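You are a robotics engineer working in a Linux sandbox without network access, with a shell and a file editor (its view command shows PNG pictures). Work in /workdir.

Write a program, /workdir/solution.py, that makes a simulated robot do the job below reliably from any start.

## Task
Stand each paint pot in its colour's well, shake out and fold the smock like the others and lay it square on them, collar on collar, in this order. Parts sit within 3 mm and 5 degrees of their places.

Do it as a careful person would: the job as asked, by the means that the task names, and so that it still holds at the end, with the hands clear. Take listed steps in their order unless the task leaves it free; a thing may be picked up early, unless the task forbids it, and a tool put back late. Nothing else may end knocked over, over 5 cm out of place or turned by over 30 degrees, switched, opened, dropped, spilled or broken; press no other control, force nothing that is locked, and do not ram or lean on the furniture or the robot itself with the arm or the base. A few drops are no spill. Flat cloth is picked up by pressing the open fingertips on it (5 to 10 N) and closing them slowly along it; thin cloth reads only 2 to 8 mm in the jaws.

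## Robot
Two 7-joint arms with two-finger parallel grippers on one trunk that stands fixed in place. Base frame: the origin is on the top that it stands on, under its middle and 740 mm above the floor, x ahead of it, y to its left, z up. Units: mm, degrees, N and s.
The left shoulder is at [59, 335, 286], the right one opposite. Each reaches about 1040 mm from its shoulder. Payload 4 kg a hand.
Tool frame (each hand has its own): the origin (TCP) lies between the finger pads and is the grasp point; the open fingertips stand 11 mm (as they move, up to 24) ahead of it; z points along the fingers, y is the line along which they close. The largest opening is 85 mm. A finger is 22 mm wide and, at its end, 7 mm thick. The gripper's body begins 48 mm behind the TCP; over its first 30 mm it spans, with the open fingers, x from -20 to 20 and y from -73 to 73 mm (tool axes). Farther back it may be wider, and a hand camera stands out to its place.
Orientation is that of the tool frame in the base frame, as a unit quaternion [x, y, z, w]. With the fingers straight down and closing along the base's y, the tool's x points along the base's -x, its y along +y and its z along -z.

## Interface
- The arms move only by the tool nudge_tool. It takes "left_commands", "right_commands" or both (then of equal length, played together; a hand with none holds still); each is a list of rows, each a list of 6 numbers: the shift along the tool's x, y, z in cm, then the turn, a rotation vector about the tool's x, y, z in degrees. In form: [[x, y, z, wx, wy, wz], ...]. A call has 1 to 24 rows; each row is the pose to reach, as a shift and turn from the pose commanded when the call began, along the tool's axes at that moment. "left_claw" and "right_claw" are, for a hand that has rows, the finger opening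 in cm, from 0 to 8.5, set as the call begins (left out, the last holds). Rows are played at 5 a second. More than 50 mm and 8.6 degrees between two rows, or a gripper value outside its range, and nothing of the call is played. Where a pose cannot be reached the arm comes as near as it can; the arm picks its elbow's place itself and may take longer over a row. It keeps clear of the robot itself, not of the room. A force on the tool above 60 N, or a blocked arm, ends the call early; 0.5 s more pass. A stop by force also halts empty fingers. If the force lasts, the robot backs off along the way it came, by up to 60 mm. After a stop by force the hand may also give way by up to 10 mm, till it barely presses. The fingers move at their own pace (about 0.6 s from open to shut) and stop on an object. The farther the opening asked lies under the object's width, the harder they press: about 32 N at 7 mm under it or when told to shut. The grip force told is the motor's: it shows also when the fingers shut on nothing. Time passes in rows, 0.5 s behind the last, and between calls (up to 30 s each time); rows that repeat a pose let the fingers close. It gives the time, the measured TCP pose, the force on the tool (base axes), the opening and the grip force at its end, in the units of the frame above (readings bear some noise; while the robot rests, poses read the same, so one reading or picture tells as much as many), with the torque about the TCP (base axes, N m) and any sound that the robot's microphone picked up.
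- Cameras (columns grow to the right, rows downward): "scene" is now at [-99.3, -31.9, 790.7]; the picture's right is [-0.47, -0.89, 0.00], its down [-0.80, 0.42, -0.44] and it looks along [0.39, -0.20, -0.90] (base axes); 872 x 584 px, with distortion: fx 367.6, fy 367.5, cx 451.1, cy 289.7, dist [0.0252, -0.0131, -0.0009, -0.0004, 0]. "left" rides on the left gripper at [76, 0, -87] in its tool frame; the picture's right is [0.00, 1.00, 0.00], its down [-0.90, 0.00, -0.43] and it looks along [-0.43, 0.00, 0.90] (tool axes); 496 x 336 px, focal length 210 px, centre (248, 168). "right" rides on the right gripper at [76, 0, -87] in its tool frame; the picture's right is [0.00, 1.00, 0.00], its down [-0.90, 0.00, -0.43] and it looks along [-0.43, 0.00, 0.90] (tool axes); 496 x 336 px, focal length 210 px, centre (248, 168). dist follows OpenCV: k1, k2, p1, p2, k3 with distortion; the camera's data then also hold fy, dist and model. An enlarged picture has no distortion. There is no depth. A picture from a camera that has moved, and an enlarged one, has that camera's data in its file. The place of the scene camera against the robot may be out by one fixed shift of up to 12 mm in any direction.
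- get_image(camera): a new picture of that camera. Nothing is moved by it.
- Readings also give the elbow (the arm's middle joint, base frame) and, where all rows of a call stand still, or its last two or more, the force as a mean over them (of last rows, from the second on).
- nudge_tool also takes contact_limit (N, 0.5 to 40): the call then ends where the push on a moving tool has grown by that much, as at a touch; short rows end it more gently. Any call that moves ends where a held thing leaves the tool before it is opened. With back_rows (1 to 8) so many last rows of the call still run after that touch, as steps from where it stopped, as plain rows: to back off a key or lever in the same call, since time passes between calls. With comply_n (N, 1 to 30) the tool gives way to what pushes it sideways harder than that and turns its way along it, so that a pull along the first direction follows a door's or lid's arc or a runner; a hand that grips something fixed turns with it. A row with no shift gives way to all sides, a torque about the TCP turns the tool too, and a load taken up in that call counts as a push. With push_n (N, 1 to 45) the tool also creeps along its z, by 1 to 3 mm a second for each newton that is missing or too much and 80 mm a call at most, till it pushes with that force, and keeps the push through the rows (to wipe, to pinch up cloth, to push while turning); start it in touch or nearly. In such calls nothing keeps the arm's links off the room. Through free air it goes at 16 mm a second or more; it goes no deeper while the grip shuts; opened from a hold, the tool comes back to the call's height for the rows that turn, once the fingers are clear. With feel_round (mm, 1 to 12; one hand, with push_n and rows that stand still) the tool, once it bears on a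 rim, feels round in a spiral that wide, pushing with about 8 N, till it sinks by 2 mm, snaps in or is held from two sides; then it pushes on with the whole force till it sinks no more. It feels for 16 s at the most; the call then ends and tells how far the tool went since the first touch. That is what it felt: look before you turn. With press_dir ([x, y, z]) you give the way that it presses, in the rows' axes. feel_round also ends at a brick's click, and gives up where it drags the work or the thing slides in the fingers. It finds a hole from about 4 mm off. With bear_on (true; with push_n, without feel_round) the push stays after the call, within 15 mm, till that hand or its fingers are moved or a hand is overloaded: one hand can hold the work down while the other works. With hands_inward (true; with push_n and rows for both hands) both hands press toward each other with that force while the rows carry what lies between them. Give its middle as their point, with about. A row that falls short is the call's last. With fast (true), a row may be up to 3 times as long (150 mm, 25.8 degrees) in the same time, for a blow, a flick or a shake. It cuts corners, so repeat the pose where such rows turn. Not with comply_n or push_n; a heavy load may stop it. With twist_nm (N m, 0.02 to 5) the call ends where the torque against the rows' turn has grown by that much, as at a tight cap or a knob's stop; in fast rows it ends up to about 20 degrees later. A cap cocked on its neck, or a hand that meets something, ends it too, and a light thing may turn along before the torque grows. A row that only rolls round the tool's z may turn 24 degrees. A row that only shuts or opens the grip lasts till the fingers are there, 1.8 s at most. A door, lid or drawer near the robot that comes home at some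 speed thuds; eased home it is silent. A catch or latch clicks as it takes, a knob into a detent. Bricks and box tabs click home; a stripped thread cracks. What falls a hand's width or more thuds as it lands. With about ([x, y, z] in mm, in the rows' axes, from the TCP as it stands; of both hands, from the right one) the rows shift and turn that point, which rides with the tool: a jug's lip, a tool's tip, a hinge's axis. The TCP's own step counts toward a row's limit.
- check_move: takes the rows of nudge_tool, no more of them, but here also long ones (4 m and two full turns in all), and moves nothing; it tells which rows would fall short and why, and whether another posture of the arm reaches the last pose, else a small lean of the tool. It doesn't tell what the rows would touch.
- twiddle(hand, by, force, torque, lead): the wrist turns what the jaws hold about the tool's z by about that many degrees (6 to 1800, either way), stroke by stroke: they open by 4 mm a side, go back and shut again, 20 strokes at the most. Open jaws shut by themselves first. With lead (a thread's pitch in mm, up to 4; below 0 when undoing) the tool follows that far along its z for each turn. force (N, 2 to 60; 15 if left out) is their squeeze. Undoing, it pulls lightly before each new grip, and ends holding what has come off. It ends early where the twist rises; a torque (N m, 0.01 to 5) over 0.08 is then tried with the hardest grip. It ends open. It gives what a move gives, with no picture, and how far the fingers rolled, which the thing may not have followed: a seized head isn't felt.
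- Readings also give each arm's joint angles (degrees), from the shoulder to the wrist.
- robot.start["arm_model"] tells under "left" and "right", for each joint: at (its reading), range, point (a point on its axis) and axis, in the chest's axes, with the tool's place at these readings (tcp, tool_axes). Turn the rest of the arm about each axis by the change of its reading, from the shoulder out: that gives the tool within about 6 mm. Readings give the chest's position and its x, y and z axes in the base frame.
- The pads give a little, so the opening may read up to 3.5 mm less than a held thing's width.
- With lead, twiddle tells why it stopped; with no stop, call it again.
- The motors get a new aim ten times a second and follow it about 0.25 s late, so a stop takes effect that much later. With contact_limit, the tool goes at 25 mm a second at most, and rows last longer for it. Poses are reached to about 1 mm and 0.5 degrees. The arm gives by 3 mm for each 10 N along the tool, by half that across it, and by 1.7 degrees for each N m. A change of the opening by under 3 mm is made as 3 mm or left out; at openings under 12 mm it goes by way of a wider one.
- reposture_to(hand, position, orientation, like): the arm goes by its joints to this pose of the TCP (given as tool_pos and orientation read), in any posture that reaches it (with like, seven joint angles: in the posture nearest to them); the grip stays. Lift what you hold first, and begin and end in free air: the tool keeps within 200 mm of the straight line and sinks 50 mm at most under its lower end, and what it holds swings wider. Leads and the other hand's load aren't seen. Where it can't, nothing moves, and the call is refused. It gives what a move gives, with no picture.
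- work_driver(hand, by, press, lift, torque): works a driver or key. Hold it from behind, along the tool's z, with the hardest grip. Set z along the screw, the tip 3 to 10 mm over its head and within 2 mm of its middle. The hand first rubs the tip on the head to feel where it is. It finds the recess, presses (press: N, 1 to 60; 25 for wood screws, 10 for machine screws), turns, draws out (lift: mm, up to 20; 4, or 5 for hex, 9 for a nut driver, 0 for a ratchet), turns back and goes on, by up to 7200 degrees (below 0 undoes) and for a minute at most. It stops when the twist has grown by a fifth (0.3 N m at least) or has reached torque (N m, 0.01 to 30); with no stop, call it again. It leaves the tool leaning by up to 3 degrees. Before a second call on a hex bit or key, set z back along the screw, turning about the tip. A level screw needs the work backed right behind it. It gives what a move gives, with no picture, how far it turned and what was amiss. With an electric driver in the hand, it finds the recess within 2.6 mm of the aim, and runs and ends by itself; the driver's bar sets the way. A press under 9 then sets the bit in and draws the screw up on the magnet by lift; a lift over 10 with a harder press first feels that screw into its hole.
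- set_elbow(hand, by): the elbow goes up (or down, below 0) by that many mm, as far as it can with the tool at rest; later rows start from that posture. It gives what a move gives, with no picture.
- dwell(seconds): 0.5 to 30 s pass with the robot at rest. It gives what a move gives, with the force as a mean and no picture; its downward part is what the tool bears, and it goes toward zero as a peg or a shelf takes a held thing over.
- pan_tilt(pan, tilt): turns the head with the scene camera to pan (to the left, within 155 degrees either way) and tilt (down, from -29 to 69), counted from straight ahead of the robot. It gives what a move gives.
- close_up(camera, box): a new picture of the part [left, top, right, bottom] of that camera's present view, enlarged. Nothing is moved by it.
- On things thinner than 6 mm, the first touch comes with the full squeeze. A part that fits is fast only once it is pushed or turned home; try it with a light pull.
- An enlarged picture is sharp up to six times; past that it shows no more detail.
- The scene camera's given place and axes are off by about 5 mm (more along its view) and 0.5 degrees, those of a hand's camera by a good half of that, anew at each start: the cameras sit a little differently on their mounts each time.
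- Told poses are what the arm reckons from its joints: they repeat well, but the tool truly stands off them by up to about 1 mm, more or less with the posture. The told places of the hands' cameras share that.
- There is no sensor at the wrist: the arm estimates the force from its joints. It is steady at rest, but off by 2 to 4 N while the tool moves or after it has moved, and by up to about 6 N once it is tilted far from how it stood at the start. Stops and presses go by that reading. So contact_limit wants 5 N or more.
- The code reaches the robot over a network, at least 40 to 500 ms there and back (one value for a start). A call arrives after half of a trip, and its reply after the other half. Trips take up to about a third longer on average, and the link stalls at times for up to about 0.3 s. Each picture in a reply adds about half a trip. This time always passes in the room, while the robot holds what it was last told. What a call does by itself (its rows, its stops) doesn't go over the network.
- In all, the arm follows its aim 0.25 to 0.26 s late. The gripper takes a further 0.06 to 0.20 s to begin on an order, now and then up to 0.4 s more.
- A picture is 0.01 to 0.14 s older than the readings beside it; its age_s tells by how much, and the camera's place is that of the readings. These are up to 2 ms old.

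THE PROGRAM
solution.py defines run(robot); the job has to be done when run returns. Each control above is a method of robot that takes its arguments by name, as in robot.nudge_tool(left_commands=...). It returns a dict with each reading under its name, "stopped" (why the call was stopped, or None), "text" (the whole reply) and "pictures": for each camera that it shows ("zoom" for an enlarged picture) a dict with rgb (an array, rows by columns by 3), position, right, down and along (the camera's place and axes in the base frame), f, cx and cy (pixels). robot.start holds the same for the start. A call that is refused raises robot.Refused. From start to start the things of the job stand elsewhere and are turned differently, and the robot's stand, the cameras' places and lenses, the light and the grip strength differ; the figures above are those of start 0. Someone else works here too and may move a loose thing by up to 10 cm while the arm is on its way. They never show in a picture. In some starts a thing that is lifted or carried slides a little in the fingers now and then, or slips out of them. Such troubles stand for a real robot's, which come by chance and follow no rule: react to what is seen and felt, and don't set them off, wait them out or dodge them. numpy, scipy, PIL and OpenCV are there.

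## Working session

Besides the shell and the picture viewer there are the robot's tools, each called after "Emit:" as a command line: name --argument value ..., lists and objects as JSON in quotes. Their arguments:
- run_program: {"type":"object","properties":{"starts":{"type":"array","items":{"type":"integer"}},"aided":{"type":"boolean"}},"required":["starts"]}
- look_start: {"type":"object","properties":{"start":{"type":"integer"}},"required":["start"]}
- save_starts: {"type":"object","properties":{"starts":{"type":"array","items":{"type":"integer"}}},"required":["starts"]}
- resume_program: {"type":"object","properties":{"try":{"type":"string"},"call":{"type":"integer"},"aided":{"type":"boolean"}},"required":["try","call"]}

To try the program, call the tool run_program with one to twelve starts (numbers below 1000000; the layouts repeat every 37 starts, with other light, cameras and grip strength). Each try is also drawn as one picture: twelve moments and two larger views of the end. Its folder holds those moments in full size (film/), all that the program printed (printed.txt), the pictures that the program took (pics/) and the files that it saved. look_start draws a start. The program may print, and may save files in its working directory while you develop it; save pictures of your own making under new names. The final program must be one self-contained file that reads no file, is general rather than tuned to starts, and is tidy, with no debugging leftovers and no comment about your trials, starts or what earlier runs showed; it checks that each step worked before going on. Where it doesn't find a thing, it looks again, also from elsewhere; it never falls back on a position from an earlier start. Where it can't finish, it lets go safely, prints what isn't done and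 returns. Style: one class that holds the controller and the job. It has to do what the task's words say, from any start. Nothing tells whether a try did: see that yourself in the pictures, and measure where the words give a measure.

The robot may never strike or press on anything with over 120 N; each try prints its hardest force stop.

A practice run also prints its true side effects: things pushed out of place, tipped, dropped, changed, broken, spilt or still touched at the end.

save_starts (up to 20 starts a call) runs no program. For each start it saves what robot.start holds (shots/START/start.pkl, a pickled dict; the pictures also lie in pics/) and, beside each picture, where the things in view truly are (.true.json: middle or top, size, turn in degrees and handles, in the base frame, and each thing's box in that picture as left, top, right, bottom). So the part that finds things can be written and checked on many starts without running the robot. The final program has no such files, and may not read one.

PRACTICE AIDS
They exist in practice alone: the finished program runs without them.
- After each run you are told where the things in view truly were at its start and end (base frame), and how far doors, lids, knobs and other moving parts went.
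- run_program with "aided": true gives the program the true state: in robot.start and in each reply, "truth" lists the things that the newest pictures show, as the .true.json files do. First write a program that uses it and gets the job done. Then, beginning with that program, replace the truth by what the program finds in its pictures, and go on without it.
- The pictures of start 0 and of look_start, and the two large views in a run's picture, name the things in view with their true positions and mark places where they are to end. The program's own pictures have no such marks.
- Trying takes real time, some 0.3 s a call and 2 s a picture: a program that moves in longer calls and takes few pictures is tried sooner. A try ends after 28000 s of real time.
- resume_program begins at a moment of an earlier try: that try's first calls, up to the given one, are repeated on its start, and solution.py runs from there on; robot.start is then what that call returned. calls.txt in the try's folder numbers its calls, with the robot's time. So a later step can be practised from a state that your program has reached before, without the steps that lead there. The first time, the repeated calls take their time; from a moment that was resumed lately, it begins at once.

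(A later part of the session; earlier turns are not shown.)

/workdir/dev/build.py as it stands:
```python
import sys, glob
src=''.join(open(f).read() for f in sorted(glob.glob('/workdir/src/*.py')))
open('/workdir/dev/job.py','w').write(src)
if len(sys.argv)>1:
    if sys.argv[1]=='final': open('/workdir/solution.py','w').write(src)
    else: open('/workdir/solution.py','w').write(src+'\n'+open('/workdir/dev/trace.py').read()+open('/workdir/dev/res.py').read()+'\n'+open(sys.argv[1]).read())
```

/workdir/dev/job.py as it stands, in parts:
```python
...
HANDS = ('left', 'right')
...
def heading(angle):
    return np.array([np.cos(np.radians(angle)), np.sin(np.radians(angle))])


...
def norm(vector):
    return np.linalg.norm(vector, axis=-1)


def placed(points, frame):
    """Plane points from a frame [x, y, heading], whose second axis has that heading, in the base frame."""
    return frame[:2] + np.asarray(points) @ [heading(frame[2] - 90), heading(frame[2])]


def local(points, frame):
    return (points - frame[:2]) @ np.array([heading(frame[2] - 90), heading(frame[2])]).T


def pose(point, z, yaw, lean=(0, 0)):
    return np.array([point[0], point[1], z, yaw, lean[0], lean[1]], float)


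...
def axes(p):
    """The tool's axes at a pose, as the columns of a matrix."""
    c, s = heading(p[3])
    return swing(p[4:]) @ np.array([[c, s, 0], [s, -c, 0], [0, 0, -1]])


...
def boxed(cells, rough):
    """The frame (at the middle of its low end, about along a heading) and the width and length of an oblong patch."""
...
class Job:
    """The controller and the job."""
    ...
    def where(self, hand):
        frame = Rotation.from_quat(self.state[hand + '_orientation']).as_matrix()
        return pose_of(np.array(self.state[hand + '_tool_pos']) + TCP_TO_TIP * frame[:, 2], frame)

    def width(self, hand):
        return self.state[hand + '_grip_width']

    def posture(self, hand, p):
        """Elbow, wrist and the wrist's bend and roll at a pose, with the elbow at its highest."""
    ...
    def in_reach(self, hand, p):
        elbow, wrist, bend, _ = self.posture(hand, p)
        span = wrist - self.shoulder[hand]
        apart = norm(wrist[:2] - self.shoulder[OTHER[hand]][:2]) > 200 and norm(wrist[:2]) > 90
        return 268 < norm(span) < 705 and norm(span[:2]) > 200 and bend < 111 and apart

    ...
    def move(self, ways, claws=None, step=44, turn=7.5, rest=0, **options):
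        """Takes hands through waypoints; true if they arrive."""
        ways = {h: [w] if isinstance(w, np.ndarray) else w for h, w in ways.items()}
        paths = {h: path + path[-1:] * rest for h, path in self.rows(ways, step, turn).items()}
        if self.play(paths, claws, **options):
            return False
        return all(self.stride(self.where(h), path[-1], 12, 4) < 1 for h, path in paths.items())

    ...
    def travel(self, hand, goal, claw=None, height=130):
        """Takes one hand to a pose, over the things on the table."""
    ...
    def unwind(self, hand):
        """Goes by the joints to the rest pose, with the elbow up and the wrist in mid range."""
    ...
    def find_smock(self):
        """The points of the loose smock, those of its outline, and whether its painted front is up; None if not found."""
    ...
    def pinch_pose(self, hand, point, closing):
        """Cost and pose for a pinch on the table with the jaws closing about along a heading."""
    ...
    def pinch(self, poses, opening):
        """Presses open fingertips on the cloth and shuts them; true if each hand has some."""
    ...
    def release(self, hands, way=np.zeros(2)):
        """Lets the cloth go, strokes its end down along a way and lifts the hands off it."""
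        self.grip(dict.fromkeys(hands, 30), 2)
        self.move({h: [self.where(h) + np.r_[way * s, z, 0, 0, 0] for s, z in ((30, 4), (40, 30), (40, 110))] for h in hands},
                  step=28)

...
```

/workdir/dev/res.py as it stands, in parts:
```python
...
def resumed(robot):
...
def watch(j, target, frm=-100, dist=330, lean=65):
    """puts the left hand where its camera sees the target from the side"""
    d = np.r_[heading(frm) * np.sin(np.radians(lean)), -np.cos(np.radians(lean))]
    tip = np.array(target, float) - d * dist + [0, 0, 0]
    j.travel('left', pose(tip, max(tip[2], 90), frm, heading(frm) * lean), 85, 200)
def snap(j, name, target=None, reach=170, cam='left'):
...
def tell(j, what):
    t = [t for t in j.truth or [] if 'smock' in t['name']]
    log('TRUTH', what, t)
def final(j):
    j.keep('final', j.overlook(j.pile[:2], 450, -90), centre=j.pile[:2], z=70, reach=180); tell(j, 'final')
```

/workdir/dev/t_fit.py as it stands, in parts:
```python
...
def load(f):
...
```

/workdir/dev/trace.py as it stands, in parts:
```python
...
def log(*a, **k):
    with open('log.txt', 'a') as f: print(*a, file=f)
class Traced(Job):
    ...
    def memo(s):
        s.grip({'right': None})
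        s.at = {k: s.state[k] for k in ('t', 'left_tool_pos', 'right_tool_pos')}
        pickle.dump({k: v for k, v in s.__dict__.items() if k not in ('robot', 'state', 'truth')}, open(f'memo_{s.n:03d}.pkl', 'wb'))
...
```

View /workdir/dev/v.jpg

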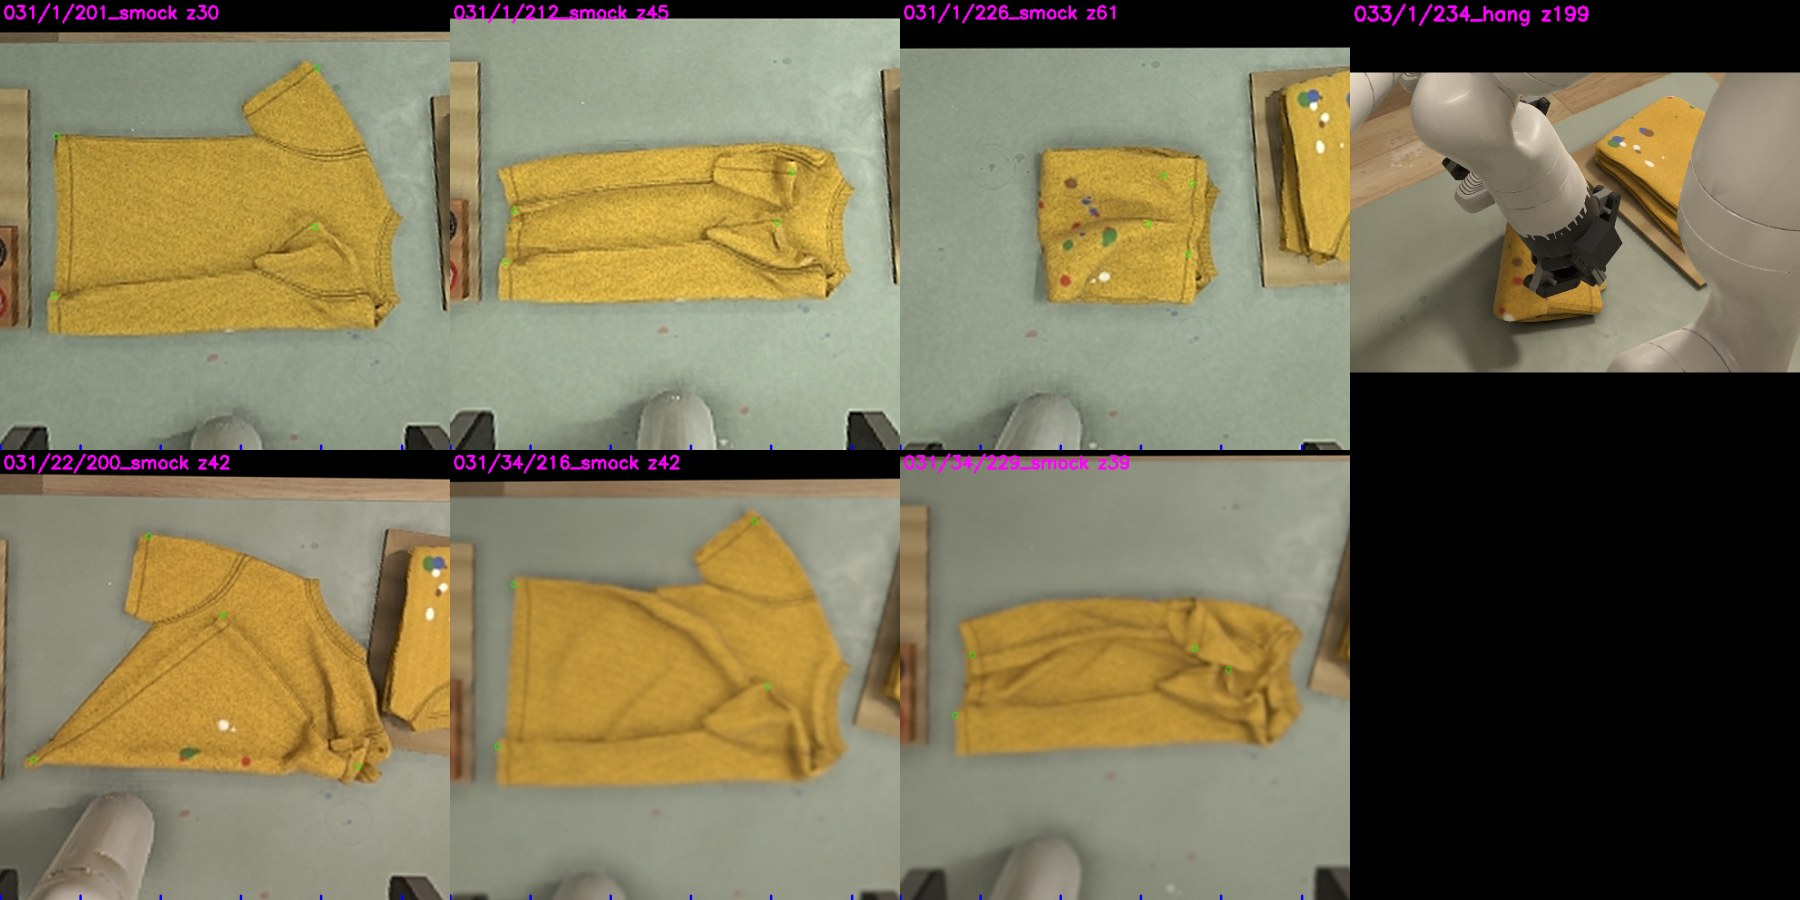

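```bash
cd /workdir; grep -n "NOTE strip\|NOTE pile" runs/031_start1/log.txt
cat > dev/x4.py <<'EOF'
def run(robot):
    j = resumed(robot)
    cells = j.find_smock()[0]
    frame, size = boxed(cells, -92); log('NOTE strip', frame, size)
    flat = local(cells, frame); neck = flat[abs(flat[:, 0]) < 12, 1].max(); log('neck', neck)
    along = heading(frame[2])
    cost, grip = j.pinch_pose('right', placed([0, neck - 12], frame), frame[2])
    j.unwind('right')
    ok = j.pinch({'right': grip}, 30); print('pinch', ok, j.width('right'))
    watch(j, np.r_[placed([0, 220], frame), 40], -70, 380, 60)
    here = j.where('right'); way = placed([0, 8], frame) - here[:2]; u = way / norm(way)
    arc = [pose(here[:2] + share * way, 18 + rise * norm(way) / 2, here[3], -lean * u) for share, rise, lean in ((0.2, 0.45, -10), (0.5, 0.8, 0), (0.8, 0.5, 22), (1, 0.03, 35))]
    for i, p in enumerate(arc):
        j.move({'right': p}, step=25)
        if i in (1, 2): snap(j, f'arc{i}', np.r_[placed([0, 170], frame), 70], 190)
    j.release(['right'], u)
    cells = j.find_smock()[0]; tell(j, 'pack')
    frame, size = boxed(cells, frame[2] + 180); log('NOTE pack', frame, size); j.memo()
    inward = heading(frame[2]); yaw = frame[2] - 90
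    j.unwind('right')
    sc = [pose(placed([0, s], frame), z, yaw, 35 * inward) for s, z in ((-16, 90), (2, 17.5), (32, 15.8))]
    j.travel('right', sc[0], 55)
    j.move({'right': sc[1:]}, step=15)
    j.grip({'right': 0}, 3); print('w', j.width('right'))
    watch(j, [330, -520, 50], -78, 400, 65)
    start = j.where('right')[:2]; goal = j.pile[:2] + [0, -80]; u = (goal - start) / norm(goal - start); d = norm(goal - start)
    j.move({'right': [pose(start + u * (d - 260), 40, yaw, -50 * u)]}, step=20)
    snap(j, 'flat', np.r_[start + u * (d - 330), 30], 190)
    j.move({'right': [pose(start + u * (d - 170), 120, yaw, -50 * u)]}, step=20)
    snap(j, 'lift', np.r_[start + u * (d - 240), 60], 190)
    j.move({'right': [pose(start + u * (d - 80), 100, yaw, -55 * u)]}, step=20)
    snap(j, 'climb', np.r_[start + u * (d - 160), 60], 190)
    j.move({'right': [pose(start + u * d, 72, yaw, -55 * u)]}, step=20)
    snap(j, 'on', np.r_[j.pile[:2], 60], 190)
    j.release(['right'], u)
    final(j)
EOF
python dev/build.py dev/x4.py
```

```text
287:NOTE pile [ 388.3 -704.   182. ] (np.float64(-87.56936668793084), np.float64(-582.6708872804262), np.float64(426.8477709039098))
493:NOTE strip [ 313.4 -117.6  270.9] [187.6 429.9]
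```

Emit:
resume_program --try "031_start1" --call 213 --aided true

```text
start 1: the program ran to its end; ended at 467 s after 51 calls; force stops 0; side effects: none; picture: runs/035_start1/film.png
truly, at the start (base frame, mm): paint pot middle [446.0, 179.0, 23.0], turned -34.0 degrees; paint pot middle [496.0, -13.0, 32.0], turned -17.0 degrees; paint pot middle [415.0, -53.0, 32.0], turned 100.0 degrees; paint pot middle [506.0, 94.0, 32.0], turned -109.0 degrees; paint pot middle [385.0, 17.0, 32.0], turned -74.0 degrees; yellow painting smock middle [110.0, -748.0, 32.0], its own corners (two of the hem, then the upper outer ends) [[105.0, -827.0, 1.0], [105.0, -754.0, 1.0], [214.0, -711.0, 1.0], [27.0, -793.0, 1.0]], the middle of its top edge [142.0, -668.0, 5.0], 21% lying open; folded smock middle [384.0, -702.0, 40.0], turned 95.0 degrees; pots board middle [370.0, 15.0, 5.0], turned 90.0 degrees; folded smock middle [371.0, -709.0, 19.0], turned 92.0 degrees; beech pot holder middle [288.0, 15.0, 18.0], turned 90.0 degrees; smock board middle [379.0, -707.0, 5.0], turned 93.0 degrees
truly, at the end (base frame, mm): paint pot middle [258.0, -44.0, 40.0], turned -34.0 degrees; paint pot middle [259.0, 15.0, 40.0], turned 13.0 degrees; paint pot middle [258.0, 73.0, 40.0], turned 100.0 degrees; paint pot middle [318.0, -43.0, 40.0], turned -109.0 degrees; paint pot middle [318.0, 73.0, 40.0], turned -59.0 degrees; yellow painting smock middle [379.0, -710.0, 63.0], its own corners (two of the hem, then the upper outer ends) [[344.0, -589.0, 16.0], [389.0, -584.0, 31.0], [404.0, -702.0, 62.0], [344.0, -759.0, 63.0]], the middle of its top edge [364.0, -632.0, 68.0], 26% lying open; folded smock middle [388.0, -723.0, 40.0], turned 96.0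 degrees; folded smock middle [372.0, -711.0, 19.0], turned 92.0 degrees; smock board middle [379.0, -707.0, 5.0], turned 93.0 degrees
pinch True 4.4
w 4.7
```

```bash
cd /workdir; grep "NOTE\|TRUTH\|SHORT\|neck" runs/035_start1/log.txt | cut -c1-420; cd dev; python show.py 3 1650 '035_start1/*'
```

```text
NOTE paint 2
NOTE strip [ 314.2 -118.3  -89.1] [186.7 430. ]
neck 417.51883442298737
   SHORT {'right': array([ 314.3, -126.3,   24. ,    0.9,    0.5,  -35. ])}
   SHORT {'left': array([476.9, 379.8, 330. ,   6.8,   0. ,   0. ])}
NOTE paint 25
TRUTH pack [{'name': 'yellow painting smock', 'centre': [315.0, -245.0, 17.0], 'corners': [[411.0, -326.0, 22.0], [390.0, -111.0, 6.0], [225.0, -113.0, 13.0], [222.0, -318.0, 20.0]], 'top_z': 67.0, 'own_corners': [[271.0, -117.0, 11.0], [339.0, -127.0, 14.0], [346.0, -248.0, 7.0], [274.0, -298.0, 14.0]], 'lies_open': 0.28, 'neck': [308.0, -152.0, 10.0]}]
NOTE pack [ 315.7 -342.    90. ] [187.5 234. ]
TRUTH final [{'name': 'yellow painting smock', 'centre': [379.0, -710.0, 63.0], 'corners': [[478.0, -782.0, 63.0], [422.0, -575.0, 9.0], [292.0, -584.0, 16.0], [303.0, -797.0, 80.0]], 'top_z': 108.0, 'own_corners': [[344.0, -589.0, 16.0], [389.0, -584.0, 31.0], [404.0, -702.0, 62.0], [344.0, -759.0, 63.0]], 'lies_open': 0.26, 'neck': [364.0, -632.0, 68.0]}, {'name': 'folded smock', 'centre': [388.0, -723.0, 40.0], 's
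```

View /workdir/dev/v.jpg

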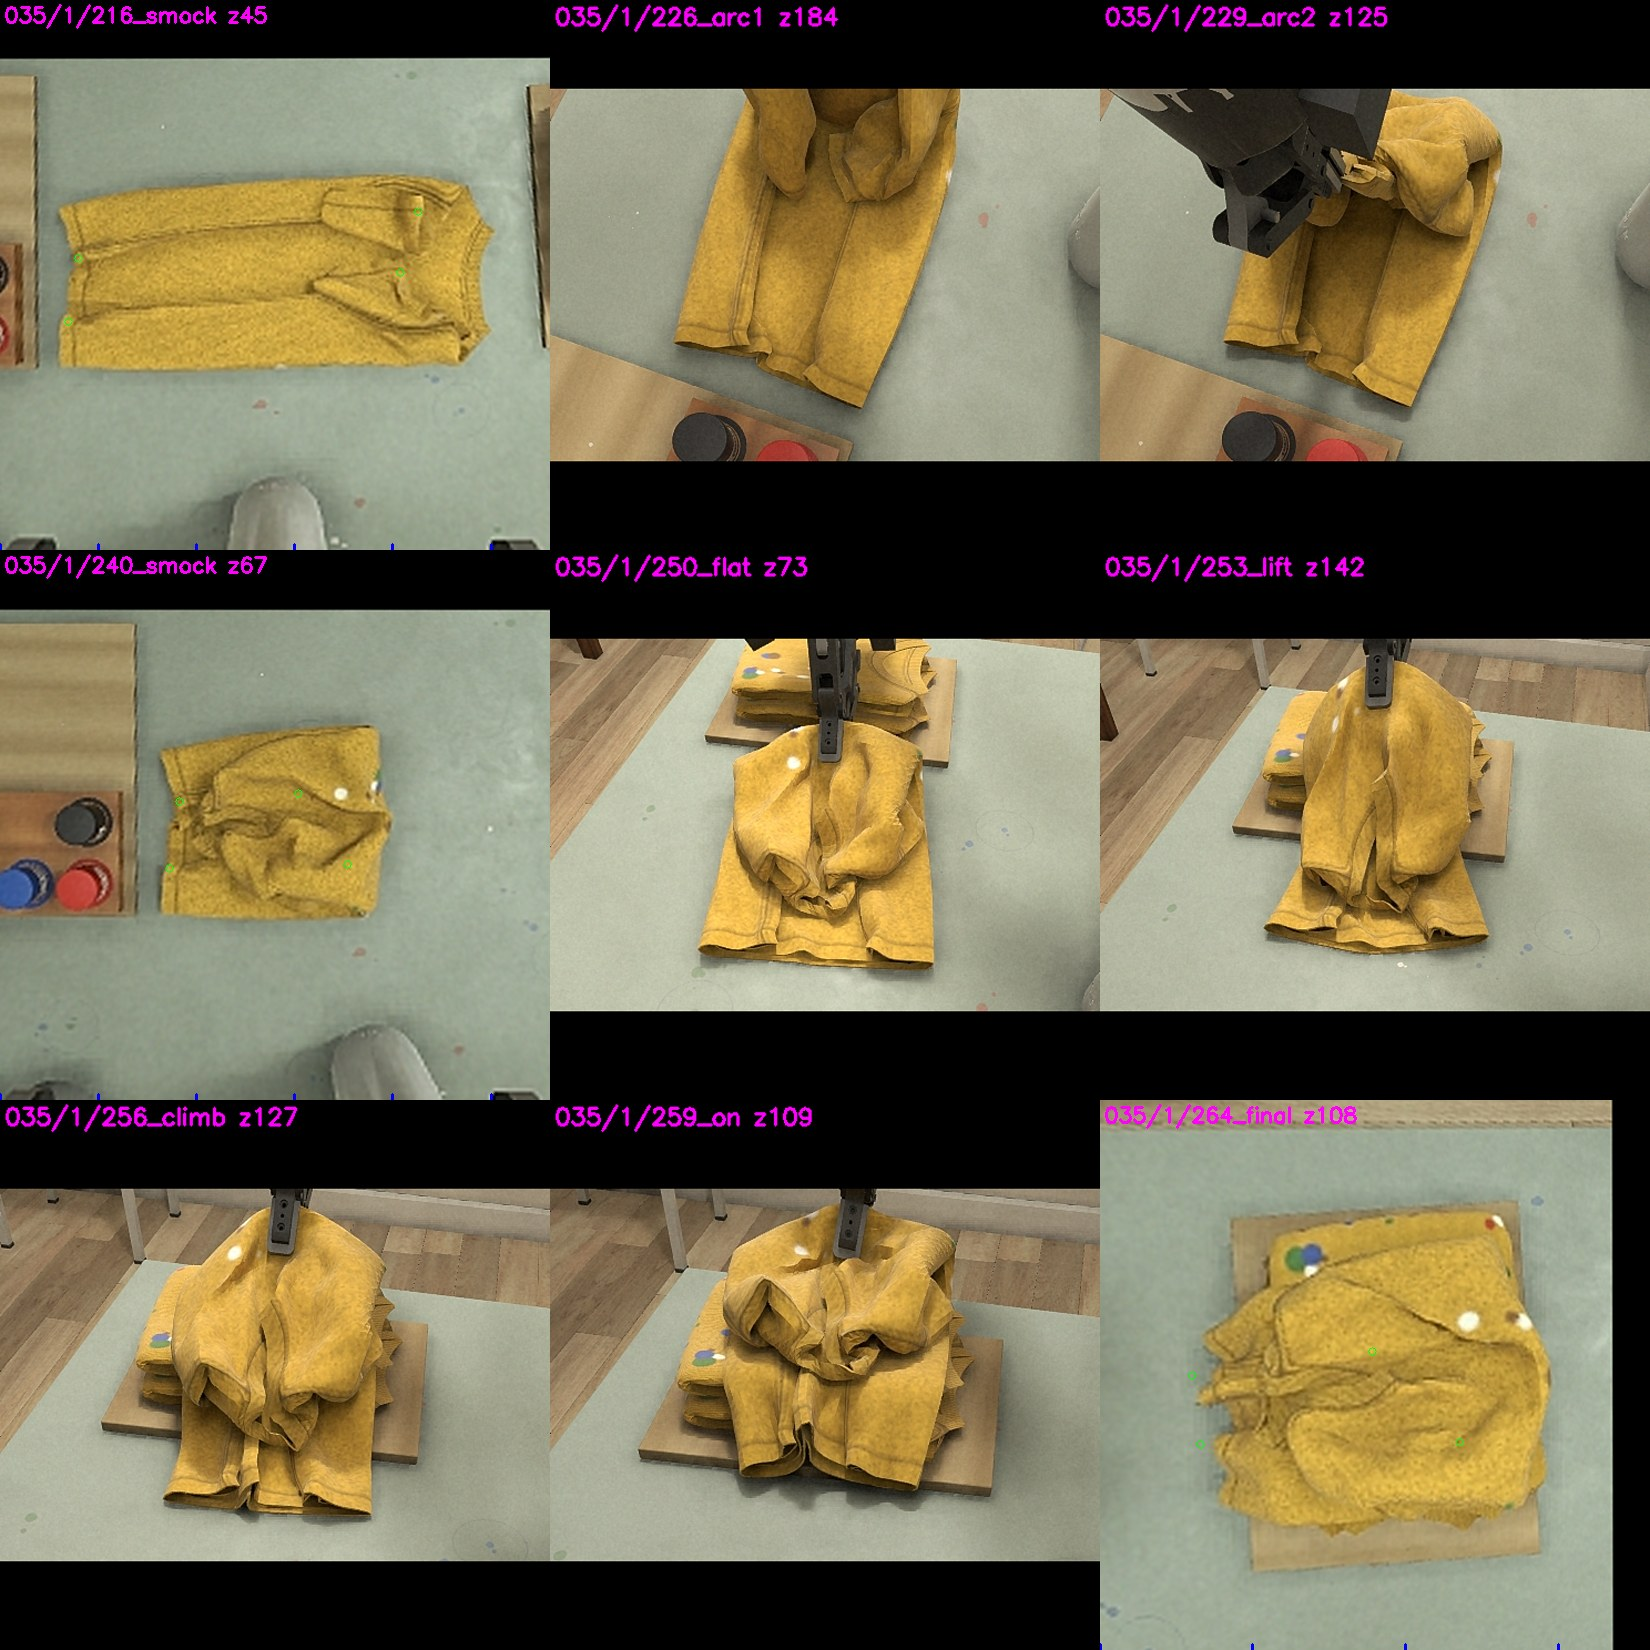

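```bash
cd /workdir; sed -n 1,24p runs/033_start1/log.txt | cut -c1-260; python - <<'EOF'
import json,glob,numpy as np
rows=[]
for s in range(37):
    T={}
    for f in glob.glob(f'/workdir/shots/{s}/pics/*.true.json')+glob.glob(f'/workdir/shots/{s}/*.true.json'):
        d=json.load(open(f)); d=d if isinstance(d,list) else d.get('things',d)
        for t in d: T.setdefault(t['name'],[]).append(t)
    g=lambda n:(np.round(T[n][0].get('centre',T[n][0].get('top'))[:2]).astype(int).tolist(),T[n][0].get('turn_deg',T[n][0].get('turn'))) if n in T else None
    if s==1: print(T['smock board'][0] if 'smock board' in T else T.keys())
    print(s,g('pots board'),g('beech pot holder'),g('smock board'),[ (np.round(t['centre']).astype(int).tolist()) for t in T.get('folded smock',[])][:2])
EOF
```

```text
MEMO (np.float64(0.46855577202828286), '/workdir/runs/031_start1/memo_227.pkl')
[228] reposture_to  real=2.0/3 t=406.0  hand=right
      R n=0 [ 473.7 -405.1  329.7  -10.4    0.1   -0.1] w=85.3 F=[-0.9, 1.4, 0.0] q=[-10, 15, 0, 81, 0, 84, 0]
[229] nudge_tool  real=3.0/6 t=410.3  left_claw=5.5 right_claw=5.5
      L n=18 [ 397.1 -301.6   66.    -1.3   -1.2  -37.1] w=54.9 F=[0.1, 20.6, -3.7] q=[59, 51, 14, 84, -71, 36, 5]
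      R n=18 [ 240.7 -312.1   71.3   -4.4   -3.5  -32.9] w=55.1 F=[1.9, -17.3, 4.3] q=[32, 30, -16, 136, 36, 50, -85]
   SHORT {'left': array([ 397.8, -308.6,   70. ,    0. ,   -1. ,  -35. ]), 'right': array([ 245.9, -304.1,   70. ,    0. ,   -1. ,  -35. ])}
[230] nudge_tool  real=5.1/11 t=413.2  
      L n=6 [ 395.1 -360.1   19.1    1.    -1.   -33.3] w=54.9 F=[1.4, 2.9, 0.1] q=[56, 60, 1, 68, -42, 30, -24]
      R n=6 [ 251.1 -342.7   17.3    5.9   -1.8  -36.6] w=55.1 F=[-1.0, 1.6, 0.0] q=[35, 43, -10, 139, 51, 41, -90]
   SHORT {'left': array([ 396.5, -354.5,   15.8,    0. ,   -1. ,  -35. ]), 'right': array([ 244.5, -350. ,   15.8,    0. ,   -1. ,  -35. ])}
[231] nudge_tool  real=9.9/21 t=415.4  left_claw=0.0 right_claw=0.0
      L n=3 [ 395.5 -359.8   19.2    1.    -0.8  -32.8] w=7.5 F=[1.4, 2.8, -0.2] q=[57, 60, 2, 68, -41, 30, -25]
      R n=3 [ 250.9 -343.4   16.5    5.8   -1.9  -36.6] w=0.0 F=[-0.7, 2.5, 0.4] q=[35, 43, -10, 139, 52, 40, -90]
[232] nudge_tool  real=15.1/36 t=417.9 stopped in row 8 (right hand): the arm was blocked (forearm on the other arm); the commanded pose is now the measured one 
      L n=13 [ 412.1 -417.3  164.5    2.1    5.7  -25.2] w=7.3 F=[7.6, 7.8, -1.4] q=[67, 62, 20, 32, -28, 63, -56]
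      R n=13 [ 242.  -415.4  158.8   14.7   -4.4  -25.7] w=0.0 F=[0.9, 2.7, 0.4] q=[-7, 4, -24, 138, 31, 55, -24]
   SHORT {'left': array([ 397.5, -453.6,  250. ,   -1. ,   -0.1,   -5. ]), 'right': array([ 237.6, -450.8,  250. ,   -1. ,   -0.1,   -5. ])}
[233] get_image scene real=5.8/41
[234] close_up scene real=3.0/44
[235] nudge_tool  real=28.1/73 t=424.1  
      L n=20 [ 289.2 -157.6  256.6   69.9    0.3    0. ] w=7.3 F=[1.2, 0.5, -0.4] q=[84, 36, 38, 67, -21, 84, -120]
      R n=20 [ 300.9 -311.   249.5   89.5   -0.1    0.4] w=0.0 F=[-0.6, 0.3, 0.5] q=[12, -7, 7, 119, 0, 67, 85]
   SHORT {'left': array([ 300., -150.,  250.,   70.,    0.,    0.]), 'right': array([ 300., -310.,  250.,   90.,    0.,    0.])}
0 ([270, 165], None) ([188, 165], None) None []
{'name': 'smock board', 'centre': [379.0, -707.0, 5.0], 'size': [220.0, 270.0, 9.0], 'yaw': 93.0, 'tilt': 0, 'foot_top_z': [0.0, 9.0], 'box': [505, 257, 625, 325]}
1 ([370, 15], None) ([288, 15], None) ([379, -707], None) [[384, -702, 40], [371, -709, 19]]
2 ([370, 15], None) ([288, 15], None) ([403, -713], None) [[408, -708, 40], [396, -714, 19]]
3 ([370, 15], None) ([288, 15], None) ([399, -741], None) [[404, -736, 40], [392, -745, 19]]
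4 ([320, -35], None) ([238, -35], None) ([324, -829], None) [[329, -824, 40], [319, -828, 19]]
5 ([370, 15], None) ([288, 15], None) None [[406, -733, 40], [406, -733, 40]]
6 ([251, 130], None) ([193, 72], None) ([749, -333], None) [[751, -326, 40], [742, -332, 19]]
7 ([370, 165], None) ([288, 165], None) None [[398, -591, 40], [398, -591, 40]]
8 ([270, -85], None) ([188, -85], None) ([305, -821], None) [[309, -815, 40], [299, -828, 19]]
9 ([370, 215], None) ([288, 215], None) None []
10 ([270, 115], None) None None []
11 ([270, 15], None) ([188, 15], None) None [[297, -730, 40], [287, -732, 19]]
12 ([370, 115], None) ([288, 115], None) ([389, -650], None) [[394, -645, 40], [381, -652, 19]]
13 ([270, 65], None) None ([301, -714], None) [[306, -709, 40], [294, -716, 19]]
14 ([370, 15], None) ([288, 15], None) ([381, -676], None) [[387, -671, 40], [377, -671, 19]]
15 ([320, -35], None) ([238, -35], None) ([368, -784], None) [[372, -779, 40], [361, -785, 19]]
16 ([370, 115], None) ([288, 115], None) ([388, -631], None) [[393, -628, 40], [384, -625, 19]]
17 ([370, 15], None) ([288, 15], None) ([373, -763], None) [[379, -759, 40], [369, -761, 19]]
18 ([370, -85], None) ([288, -85], None) ([389, -792], None) [[394, -787, 40], [383, -793, 19]]
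19 ([370, 15], None) ([288, 15], None) ([397, -736], None) [[401, -730, 40], [391, -742, 19]]
20 ([270, 165], None) ([188, 165], None) ([294, -534], None) [[299, -530, 40], [289, -530, 19]]
21 ([370, 15], None) ([288, 15], None) ([389, -744], None) [[394, -740, 40], [384, -739, 19]]
22 ([270, -85], None) ([188, -85], None) ([295, -752], None) [[300, -748, 40], [290, -745, 19]]
23 ([370, 165], None) ([288, 165], None) None []
24 ([251, 130], None) ([193, 72], None) None [[816, -389, 40], [816, -389, 40]]
25 ([370, 15], None) ([288, 15], None) ([378, -751], None) [[382, -746, 40], [370, -753, 19]]
26 ([370, 15], None) ([288, 15], None) ([401, -774], None) [[406, -770, 40], [396, -771, 19]]
27 ([370, 15], None) ([288, 15], None) ([386, -670], None) [[391, -665, 40], [378, -672, 19]]
28 ([251, 131], None) ([193, 73], None) None []
29 ([370, 115], None) ([288, 115], None) None [[405, -655, 40], [393, -662, 19]]
30 ([270, 115], None) None ([303, -636], None) [[308, -632, 40], [298, -629, 19]]
31 ([370, -85], None) ([288, -85], None) ([396, -811], None) [[401, -807, 40], [391, -811, 19]]
32 ([320, 165], None) ([238, 165], None) None []
33 ([270, -85], None) ([188, -85], None) None []
34 ([370, -85], None) ([288, -85], None) ([393, -801], None) [[400, -798, 40], [390, -797, 19]]
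35 ([270, 65], None) None ([277, -638], None) [[282, -634, 40], [272, -637, 19]]
36 ([320, -35], None) ([238, -35], None) ([349, -765], None) [[355, -761, 40], [345, -759, 19]]
```

```bash
cd /workdir/dev; cat > t_pair.py <<'EOF'
import sys,pickle
sys.path.insert(0,'/workdir/dev')
from job import *
np.set_printoptions(precision=0,suppress=True,linewidth=200)
j=Job.__new__(Job); j.__dict__.update(pickle.load(open('/tmp/memo_227.pkl','rb')))
def balls(hand,p):
    e,w,_,_=j.posture(hand,p); s=j.shoulder[hand]
    line=lambda a,b,n,r:np.c_[np.linspace(a,b,n),np.full(n,r)]
    H=np.array([[0,0,-20,22],[0,0,-60,40],[0,0,-110,42],[72,0,-111,32],[45,0,-160,50]],float)
    H=np.c_[p[:3]+H[:,:3]@axes(p).T,H[:,3]]
    return np.vstack([line(s*[1,1,0],s,5,48),line(s,e,9,50),line(e,w,8,48),line(w,p[:3]-150*axes(p)[:,2],5,46),H])
def gap(P,who=False):
    a,b=(balls(h,P[h]) for h in HANDS)
    d=norm(a[:,None,:3]-b[:,:3])-a[:,None,3]-b[:,3]
    i=np.unravel_index(d.argmin(),d.shape)
    nm=['col']*5+['upper']*9+['fore']*8+['wrist']*5+['fing','grip','body','cam','mod']
    return (round(d.min()),nm[i[0]],nm[i[1]]) if who else d.min()
def info(P):
    out=[gap(P,True)]
    for h in HANDS:
        e,w,bend,roll=j.posture(h,P[h]); out.append((h[0],round(norm(w-j.shoulder[h])),round(norm((w-j.shoulder[h])[:2])),'b',round(bend),'r',round(roll),j.in_reach(h,P[h])))
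    return out
if __name__=='__main__':
    A=lambda *a:np.array(a,float)
    print(j.shoulder)
    print(info({'left':A(397.1,-301.6,66,-1.3,-1.2,-37.1),'right':A(240.7,-312.1,71.3,-4.4,-3.5,-32.9)}))
    print(info({'left':A(395,-360,19,1,-1,-33),'right':A(251,-343,17,6,-2,-36.6)}))
    print(info({'left':A(412,-417,164,2,5.7,-25),'right':A(242,-415,159,14.7,-4.4,-25.7)}))
    print(info({'left':A(289,-157,256,70,0,0),'right':A(301,-311,250,89.5,0,0)}))
    for x in (230,300,370,450):
      for y in (-300,-200,-100,0,100):
        for ll,lr,yr in (((0,0),(0,0),0),((0,0),(0,0),150),((0,-15),(0,15),0),((0,-15),(0,15),150),((0,-25),(0,0),150)):
            P={'left':A(x+78,y,7,0,*ll),'right':A(x-78,y,7,yr,*lr)}
            if (ll,lr,yr) in (((0,0),(0,0),150),((0,-15),(0,15),150),((0,-15),(0,15),0)): print(x,y,ll,lr,yr,*info(P))
EOF
python t_pair.py
```

```text
{'left': array([ 60., 330., 286.]), 'right': array([  60., -330.,  286.])}
[(10, 'body', 'cam'), ('l', 553, 551, 'b', 28, 'r', 50, np.True_), ('r', 290, 282, 'b', 45, 'r', -49, np.True_)]
[(-1, 'fore', 'fore'), ('l', 612, 612, 'b', 30, 'r', 57, np.True_), ('r', 275, 275, 'b', 36, 'r', -37, np.True_)]
[(3, 'fore', 'fore'), ('l', 708, 685, 'b', 62, 'r', 64, np.False_), ('r', 276, 215, 'b', 54, 'r', -1, np.True_)]
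[(9, 'body', 'cam'), ('l', 618, 538, 'b', 81, 'r', 135, np.True_), ('r', 384, 242, 'b', 68, 'r', 85, np.True_)]
230 -300 (0, 0) (0, 0) 150 (-2, 'fore', 'fore') ('l', 679, 677, 'b', 68, 'r', 69, np.True_) ('r', 112, 97, 'b', 41, 'r', 132, np.False_)
230 -300 (0, -15) (0, 15) 0 (28, 'body', 'cam') ('l', 599, 597, 'b', 39, 'r', 65, np.True_) ('r', 117, 108, 'b', 35, 'r', 32, np.False_)
230 -300 (0, -15) (0, 15) 150 (79, 'grip', 'grip') ('l', 599, 597, 'b', 39, 'r', 65, np.True_) ('r', 117, 108, 'b', 35, 'r', -178, np.False_)
230 -200 (0, 0) (0, 0) 150 (37, 'fore', 'fore') ('l', 588, 585, 'b', 52, 'r', 65, np.True_) ('r', 169, 159, 'b', 9, 'r', 95, np.False_)
230 -200 (0, -15) (0, 15) 0 (28, 'body', 'cam') ('l', 510, 508, 'b', 27, 'r', 61, np.True_) ('r', 111, 102, 'b', 57, 'r', -25, np.False_)
230 -200 (0, -15) (0, 15) 150 (68, 'fore', 'fore') ('l', 510, 508, 'b', 27, 'r', 61, np.True_) ('r', 111, 102, 'b', 57, 'r', 125, np.False_)
230 -100 (0, 0) (0, 0) 150 (47, 'fore', 'fore') ('l', 500, 496, 'b', 39, 'r', 60, np.True_) ('r', 254, 248, 'b', 7, 'r', 82, np.False_)
230 -100 (0, -15) (0, 15) 0 (28, 'body', 'cam') ('l', 426, 424, 'b', 18, 'r', 54, np.True_) ('r', 176, 171, 'b', 25, 'r', -57, np.False_)
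230 -100 (0, -15) (0, 15) 150 (79, 'grip', 'grip') ('l', 426, 424, 'b', 18, 'r', 54, np.True_) ('r', 176, 171, 'b', 25, 'r', 93, np.False_)
230 0 (0, 0) (0, 0) 150 (52, 'fore', 'fore') ('l', 417, 413, 'b', 29, 'r', 53, np.True_) ('r', 347, 343, 'b', 20, 'r', 76, np.True_)
230 0 (0, -15) (0, 15) 0 (28, 'body', 'cam') ('l', 350, 348, 'b', 13, 'r', 44, np.True_) ('r', 264, 260, 'b', 9, 'r', -69, np.False_)
230 0 (0, -15) (0, 15) 150 (79, 'grip', 'grip') ('l', 350, 348, 'b', 13, 'r', 44, np.True_) ('r', 264, 260, 'b', 9, 'r', 81, np.False_)
230 100 (0, 0) (0, 0) 150 (55, 'fore', 'fore') ('l', 343, 338, 'b', 20, 'r', 43, np.True_) ('r', 443, 440, 'b', 32, 'r', 72, np.True_)
230 100 (0, -15) (0, 15) 0 (28, 'body', 'cam') ('l', 290, 287, 'b', 13, 'r', 30, np.True_) ('r', 358, 356, 'b', 7, 'r', -75, np.True_)
230 100 (0, -15) (0, 15) 150 (79, 'grip', 'grip') ('l', 290, 287, 'b', 13, 'r', 30, np.True_) ('r', 358, 356, 'b', 7, 'r', 75, np.True_)
300 -300 (0, 0) (0, 0) 150 (41, 'fore', 'fore') ('l', 708, 706, 'b', 76, 'r', 63, np.False_) ('r', 174, 165, 'b', 8, 'r', 140, np.False_)
300 -300 (0, -15) (0, 15) 0 (28, 'body', 'cam') ('l', 631, 630, 'b', 45, 'r', 60, np.True_) ('r', 177, 172, 'b', 15, 'r', 19, np.False_)
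300 -300 (0, -15) (0, 15) 150 (79, 'grip', 'grip') ('l', 631, 630, 'b', 45, 'r', 60, np.True_) ('r', 177, 172, 'b', 15, 'r', 169, np.False_)
300 -200 (0, 0) (0, 0) 150 (39, 'fore', 'fore') ('l', 621, 618, 'b', 57, 'r', 59, np.True_) ('r', 215, 208, 'b', 1, 'r', 111, np.False_)
300 -200 (0, -15) (0, 15) 0 (28, 'body', 'cam') ('l', 548, 546, 'b', 33, 'r', 54, np.True_) ('r', 174, 168, 'b', 21, 'r', -15, np.False_)
300 -200 (0, -15) (0, 15) 150 (79, 'grip', 'grip') ('l', 548, 546, 'b', 33, 'r', 54, np.True_) ('r', 174, 168, 'b', 21, 'r', 135, np.False_)
300 -100 (0, 0) (0, 0) 150 (43, 'fore', 'fore') ('l', 538, 535, 'b', 44, 'r', 54, np.True_) ('r', 287, 281, 'b', 12, 'r', 95, np.True_)
300 -100 (0, -15) (0, 15) 0 (28, 'body', 'cam') ('l', 470, 468, 'b', 25, 'r', 47, np.True_) ('r', 221, 217, 'b', 16, 'r', -42, np.False_)
300 -100 (0, -15) (0, 15) 150 (79, 'grip', 'grip') ('l', 470, 468, 'b', 25, 'r', 47, np.True_) ('r', 221, 217, 'b', 16, 'r', 108, np.False_)
300 0 (0, 0) (0, 0) 150 (47, 'fore', 'fore') ('l', 462, 458, 'b', 35, 'r', 46, np.True_) ('r', 372, 368, 'b', 23, 'r', 86, np.True_)
300 0 (0, -15) (0, 15) 0 (28, 'body', 'cam') ('l', 403, 401, 'b', 20, 'r', 37, np.True_) ('r', 296, 293, 'b', 8, 'r', -56, np.True_)
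300 0 (0, -15) (0, 15) 150 (79, 'grip', 'grip') ('l', 403, 401, 'b', 20, 'r', 37, np.True_) ('r', 296, 293, 'b', 8, 'r', 94, np.True_)
300 100 (0, 0) (0, 0) 150 (50, 'fore', 'fore') ('l', 396, 393, 'b', 26, 'r', 36, np.True_) ('r', 463, 460, 'b', 35, 'r', 81, np.True_)
300 100 (0, -15) (0, 15) 0 (28, 'body', 'cam') ('l', 352, 349, 'b', 19, 'r', 24, np.True_) ('r', 382, 380, 'b', 11, 'r', -65, np.True_)
300 100 (0, -15) (0, 15) 150 (79, 'grip', 'grip') ('l', 352, 349, 'b', 19, 'r', 24, np.True_) ('r', 382, 380, 'b', 11, 'r', 85, np.True_)
370 -300 (0, 0) (0, 0) 150 (37, 'fore', 'fore') ('l', 742, 740, 'b', 91, 'r', 58, np.False_) ('r', 240, 234, 'b', 5, 'r', 143, np.False_)
370 -300 (0, -15) (0, 15) 0 (28, 'body', 'cam') ('l', 669, 668, 'b', 53, 'r', 54, np.True_) ('r', 243, 239, 'b', 16, 'r', 14, np.False_)
370 -300 (0, -15) (0, 15) 150 (79, 'grip', 'grip') ('l', 669, 668, 'b', 53, 'r', 54, np.True_) ('r', 243, 239, 'b', 16, 'r', 164, np.False_)
370 -200 (0, 0) (0, 0) 150 (36, 'fore', 'fore') ('l', 659, 657, 'b', 64, 'r', 54, np.True_) ('r', 272, 266, 'b', 10, 'r', 121, np.True_)
370 -200 (0, -15) (0, 15) 0 (28, 'body', 'cam') ('l', 591, 589, 'b', 41, 'r', 49, np.True_) ('r', 240, 236, 'b', 15, 'r', -11, np.False_)
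370 -200 (0, -15) (0, 15) 150 (79, 'grip', 'grip') ('l', 591, 589, 'b', 41, 'r', 49, np.True_) ('r', 240, 236, 'b', 15, 'r', 139, np.False_)
370 -100 (0, 0) (0, 0) 150 (38, 'fore', 'fore') ('l', 582, 579, 'b', 51, 'r', 48, np.True_) ('r', 331, 327, 'b', 18, 'r', 105, np.True_)
370 -100 (0, -15) (0, 15) 0 (28, 'body', 'cam') ('l', 520, 518, 'b', 33, 'r', 42, np.True_) ('r', 276, 273, 'b', 13, 'r', -32, np.True_)
370 -100 (0, -15) (0, 15) 150 (79, 'grip', 'grip') ('l', 520, 518, 'b', 33, 'r', 42, np.True_) ('r', 276, 273, 'b', 13, 'r', 118, np.True_)
370 0 (0, 0) (0, 0) 150 (40, 'fore', 'fore') ('l', 512, 509, 'b', 41, 'r', 40, np.True_) ('r', 407, 403, 'b', 28, 'r', 95, np.True_)
370 0 (0, -15) (0, 15) 0 (28, 'body', 'cam') ('l', 460, 458, 'b', 28, 'r', 32, np.True_) ('r', 339, 336, 'b', 12, 'r', -46, np.True_)
370 0 (0, -15) (0, 15) 150 (79, 'grip', 'grip') ('l', 460, 458, 'b', 28, 'r', 32, np.True_) ('r', 339, 336, 'b', 12, 'r', 104, np.True_)
370 100 (0, 0) (0, 0) 150 (42, 'fore', 'fore') ('l', 455, 451, 'b', 34, 'r', 31, np.True_) ('r', 492, 489, 'b', 38, 'r', 88, np.True_)
370 100 (0, -15) (0, 15) 0 (28, 'body', 'cam') ('l', 416, 414, 'b', 26, 'r', 20, np.True_) ('r', 417, 415, 'b', 17, 'r', -56, np.True_)
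370 100 (0, -15) (0, 15) 150 (79, 'grip', 'grip') ('l', 416, 414, 'b', 26, 'r', 20, np.True_) ('r', 417, 415, 'b', 17, 'r', 94, np.True_)
450 -300 (0, 0) (0, 0) 150 (30, 'fore', 'fore') ('l', 787, 785, 'b', 91, 'r', 53, np.False_) ('r', 318, 314, 'b', 17, 'r', 145, np.True_)
450 -300 (0, -15) (0, 15) 0 (28, 'body', 'cam') ('l', 719, 717, 'b', 68, 'r', 49, np.False_) ('r', 320, 317, 'b', 23, 'r', 10, np.True_)
450 -300 (0, -15) (0, 15) 150 (79, 'grip', 'grip') ('l', 719, 717, 'b', 68, 'r', 49, np.False_) ('r', 320, 317, 'b', 23, 'r', 160, np.True_)
450 -200 (0, 0) (0, 0) 150 (24, 'fore', 'fore') ('l', 709, 707, 'b', 77, 'r', 49, np.False_) ('r', 343, 338, 'b', 20, 'r', 127, np.True_)
450 -200 (0, -15) (0, 15) 0 (28, 'body', 'cam') ('l', 646, 645, 'b', 51, 'r', 43, np.True_) ('r', 318, 315, 'b', 19, 'r', -8, np.True_)
450 -200 (0, -15) (0, 15) 150 (79, 'grip', 'grip') ('l', 646, 645, 'b', 51, 'r', 43, np.True_) ('r', 318, 315, 'b', 19, 'r', 142, np.True_)
450 -100 (0, 0) (0, 0) 150 (25, 'fore', 'fore') ('l', 638, 636, 'b', 60, 'r', 43, np.True_) ('r', 392, 388, 'b', 26, 'r', 114, np.True_)
450 -100 (0, -15) (0, 15) 0 (28, 'body', 'cam') ('l', 582, 581, 'b', 42, 'r', 36, np.True_) ('r', 346, 344, 'b', 18, 'r', -25, np.True_)
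450 -100 (0, -15) (0, 15) 150 (79, 'grip', 'grip') ('l', 582, 581, 'b', 42, 'r', 36, np.True_) ('r', 346, 344, 'b', 18, 'r', 125, np.True_)
450 0 (0, 0) (0, 0) 150 (26, 'fore', 'fore') ('l', 575, 573, 'b', 50, 'r', 35, np.True_) ('r', 458, 454, 'b', 34, 'r', 103, np.True_)
450 0 (0, -15) (0, 15) 0 (28, 'body', 'cam') ('l', 529, 528, 'b', 37, 'r', 27, np.True_) ('r', 398, 396, 'b', 19, 'r', -38, np.True_)
450 0 (0, -15) (0, 15) 150 (79, 'grip', 'grip') ('l', 529, 528, 'b', 37, 'r', 27, np.True_) ('r', 398, 396, 'b', 19, 'r', 112, np.True_)
450 100 (0, 0) (0, 0) 150 (28, 'fore', 'fore') ('l', 524, 522, 'b', 43, 'r', 26, np.True_) ('r', 534, 531, 'b', 44, 'r', 96, np.True_)
450 100 (0, -15) (0, 15) 0 (28, 'body', 'cam') ('l', 492, 490, 'b', 35, 'r', 17, np.True_) ('r', 466, 464, 'b', 24, 'r', -48, np.True_)
450 100 (0, -15) (0, 15) 150 (79, 'grip', 'grip') ('l', 492, 490, 'b', 35, 'r', 17, np.True_) ('r', 466, 464, 'b', 24, 'r', 102, np.True_)
```

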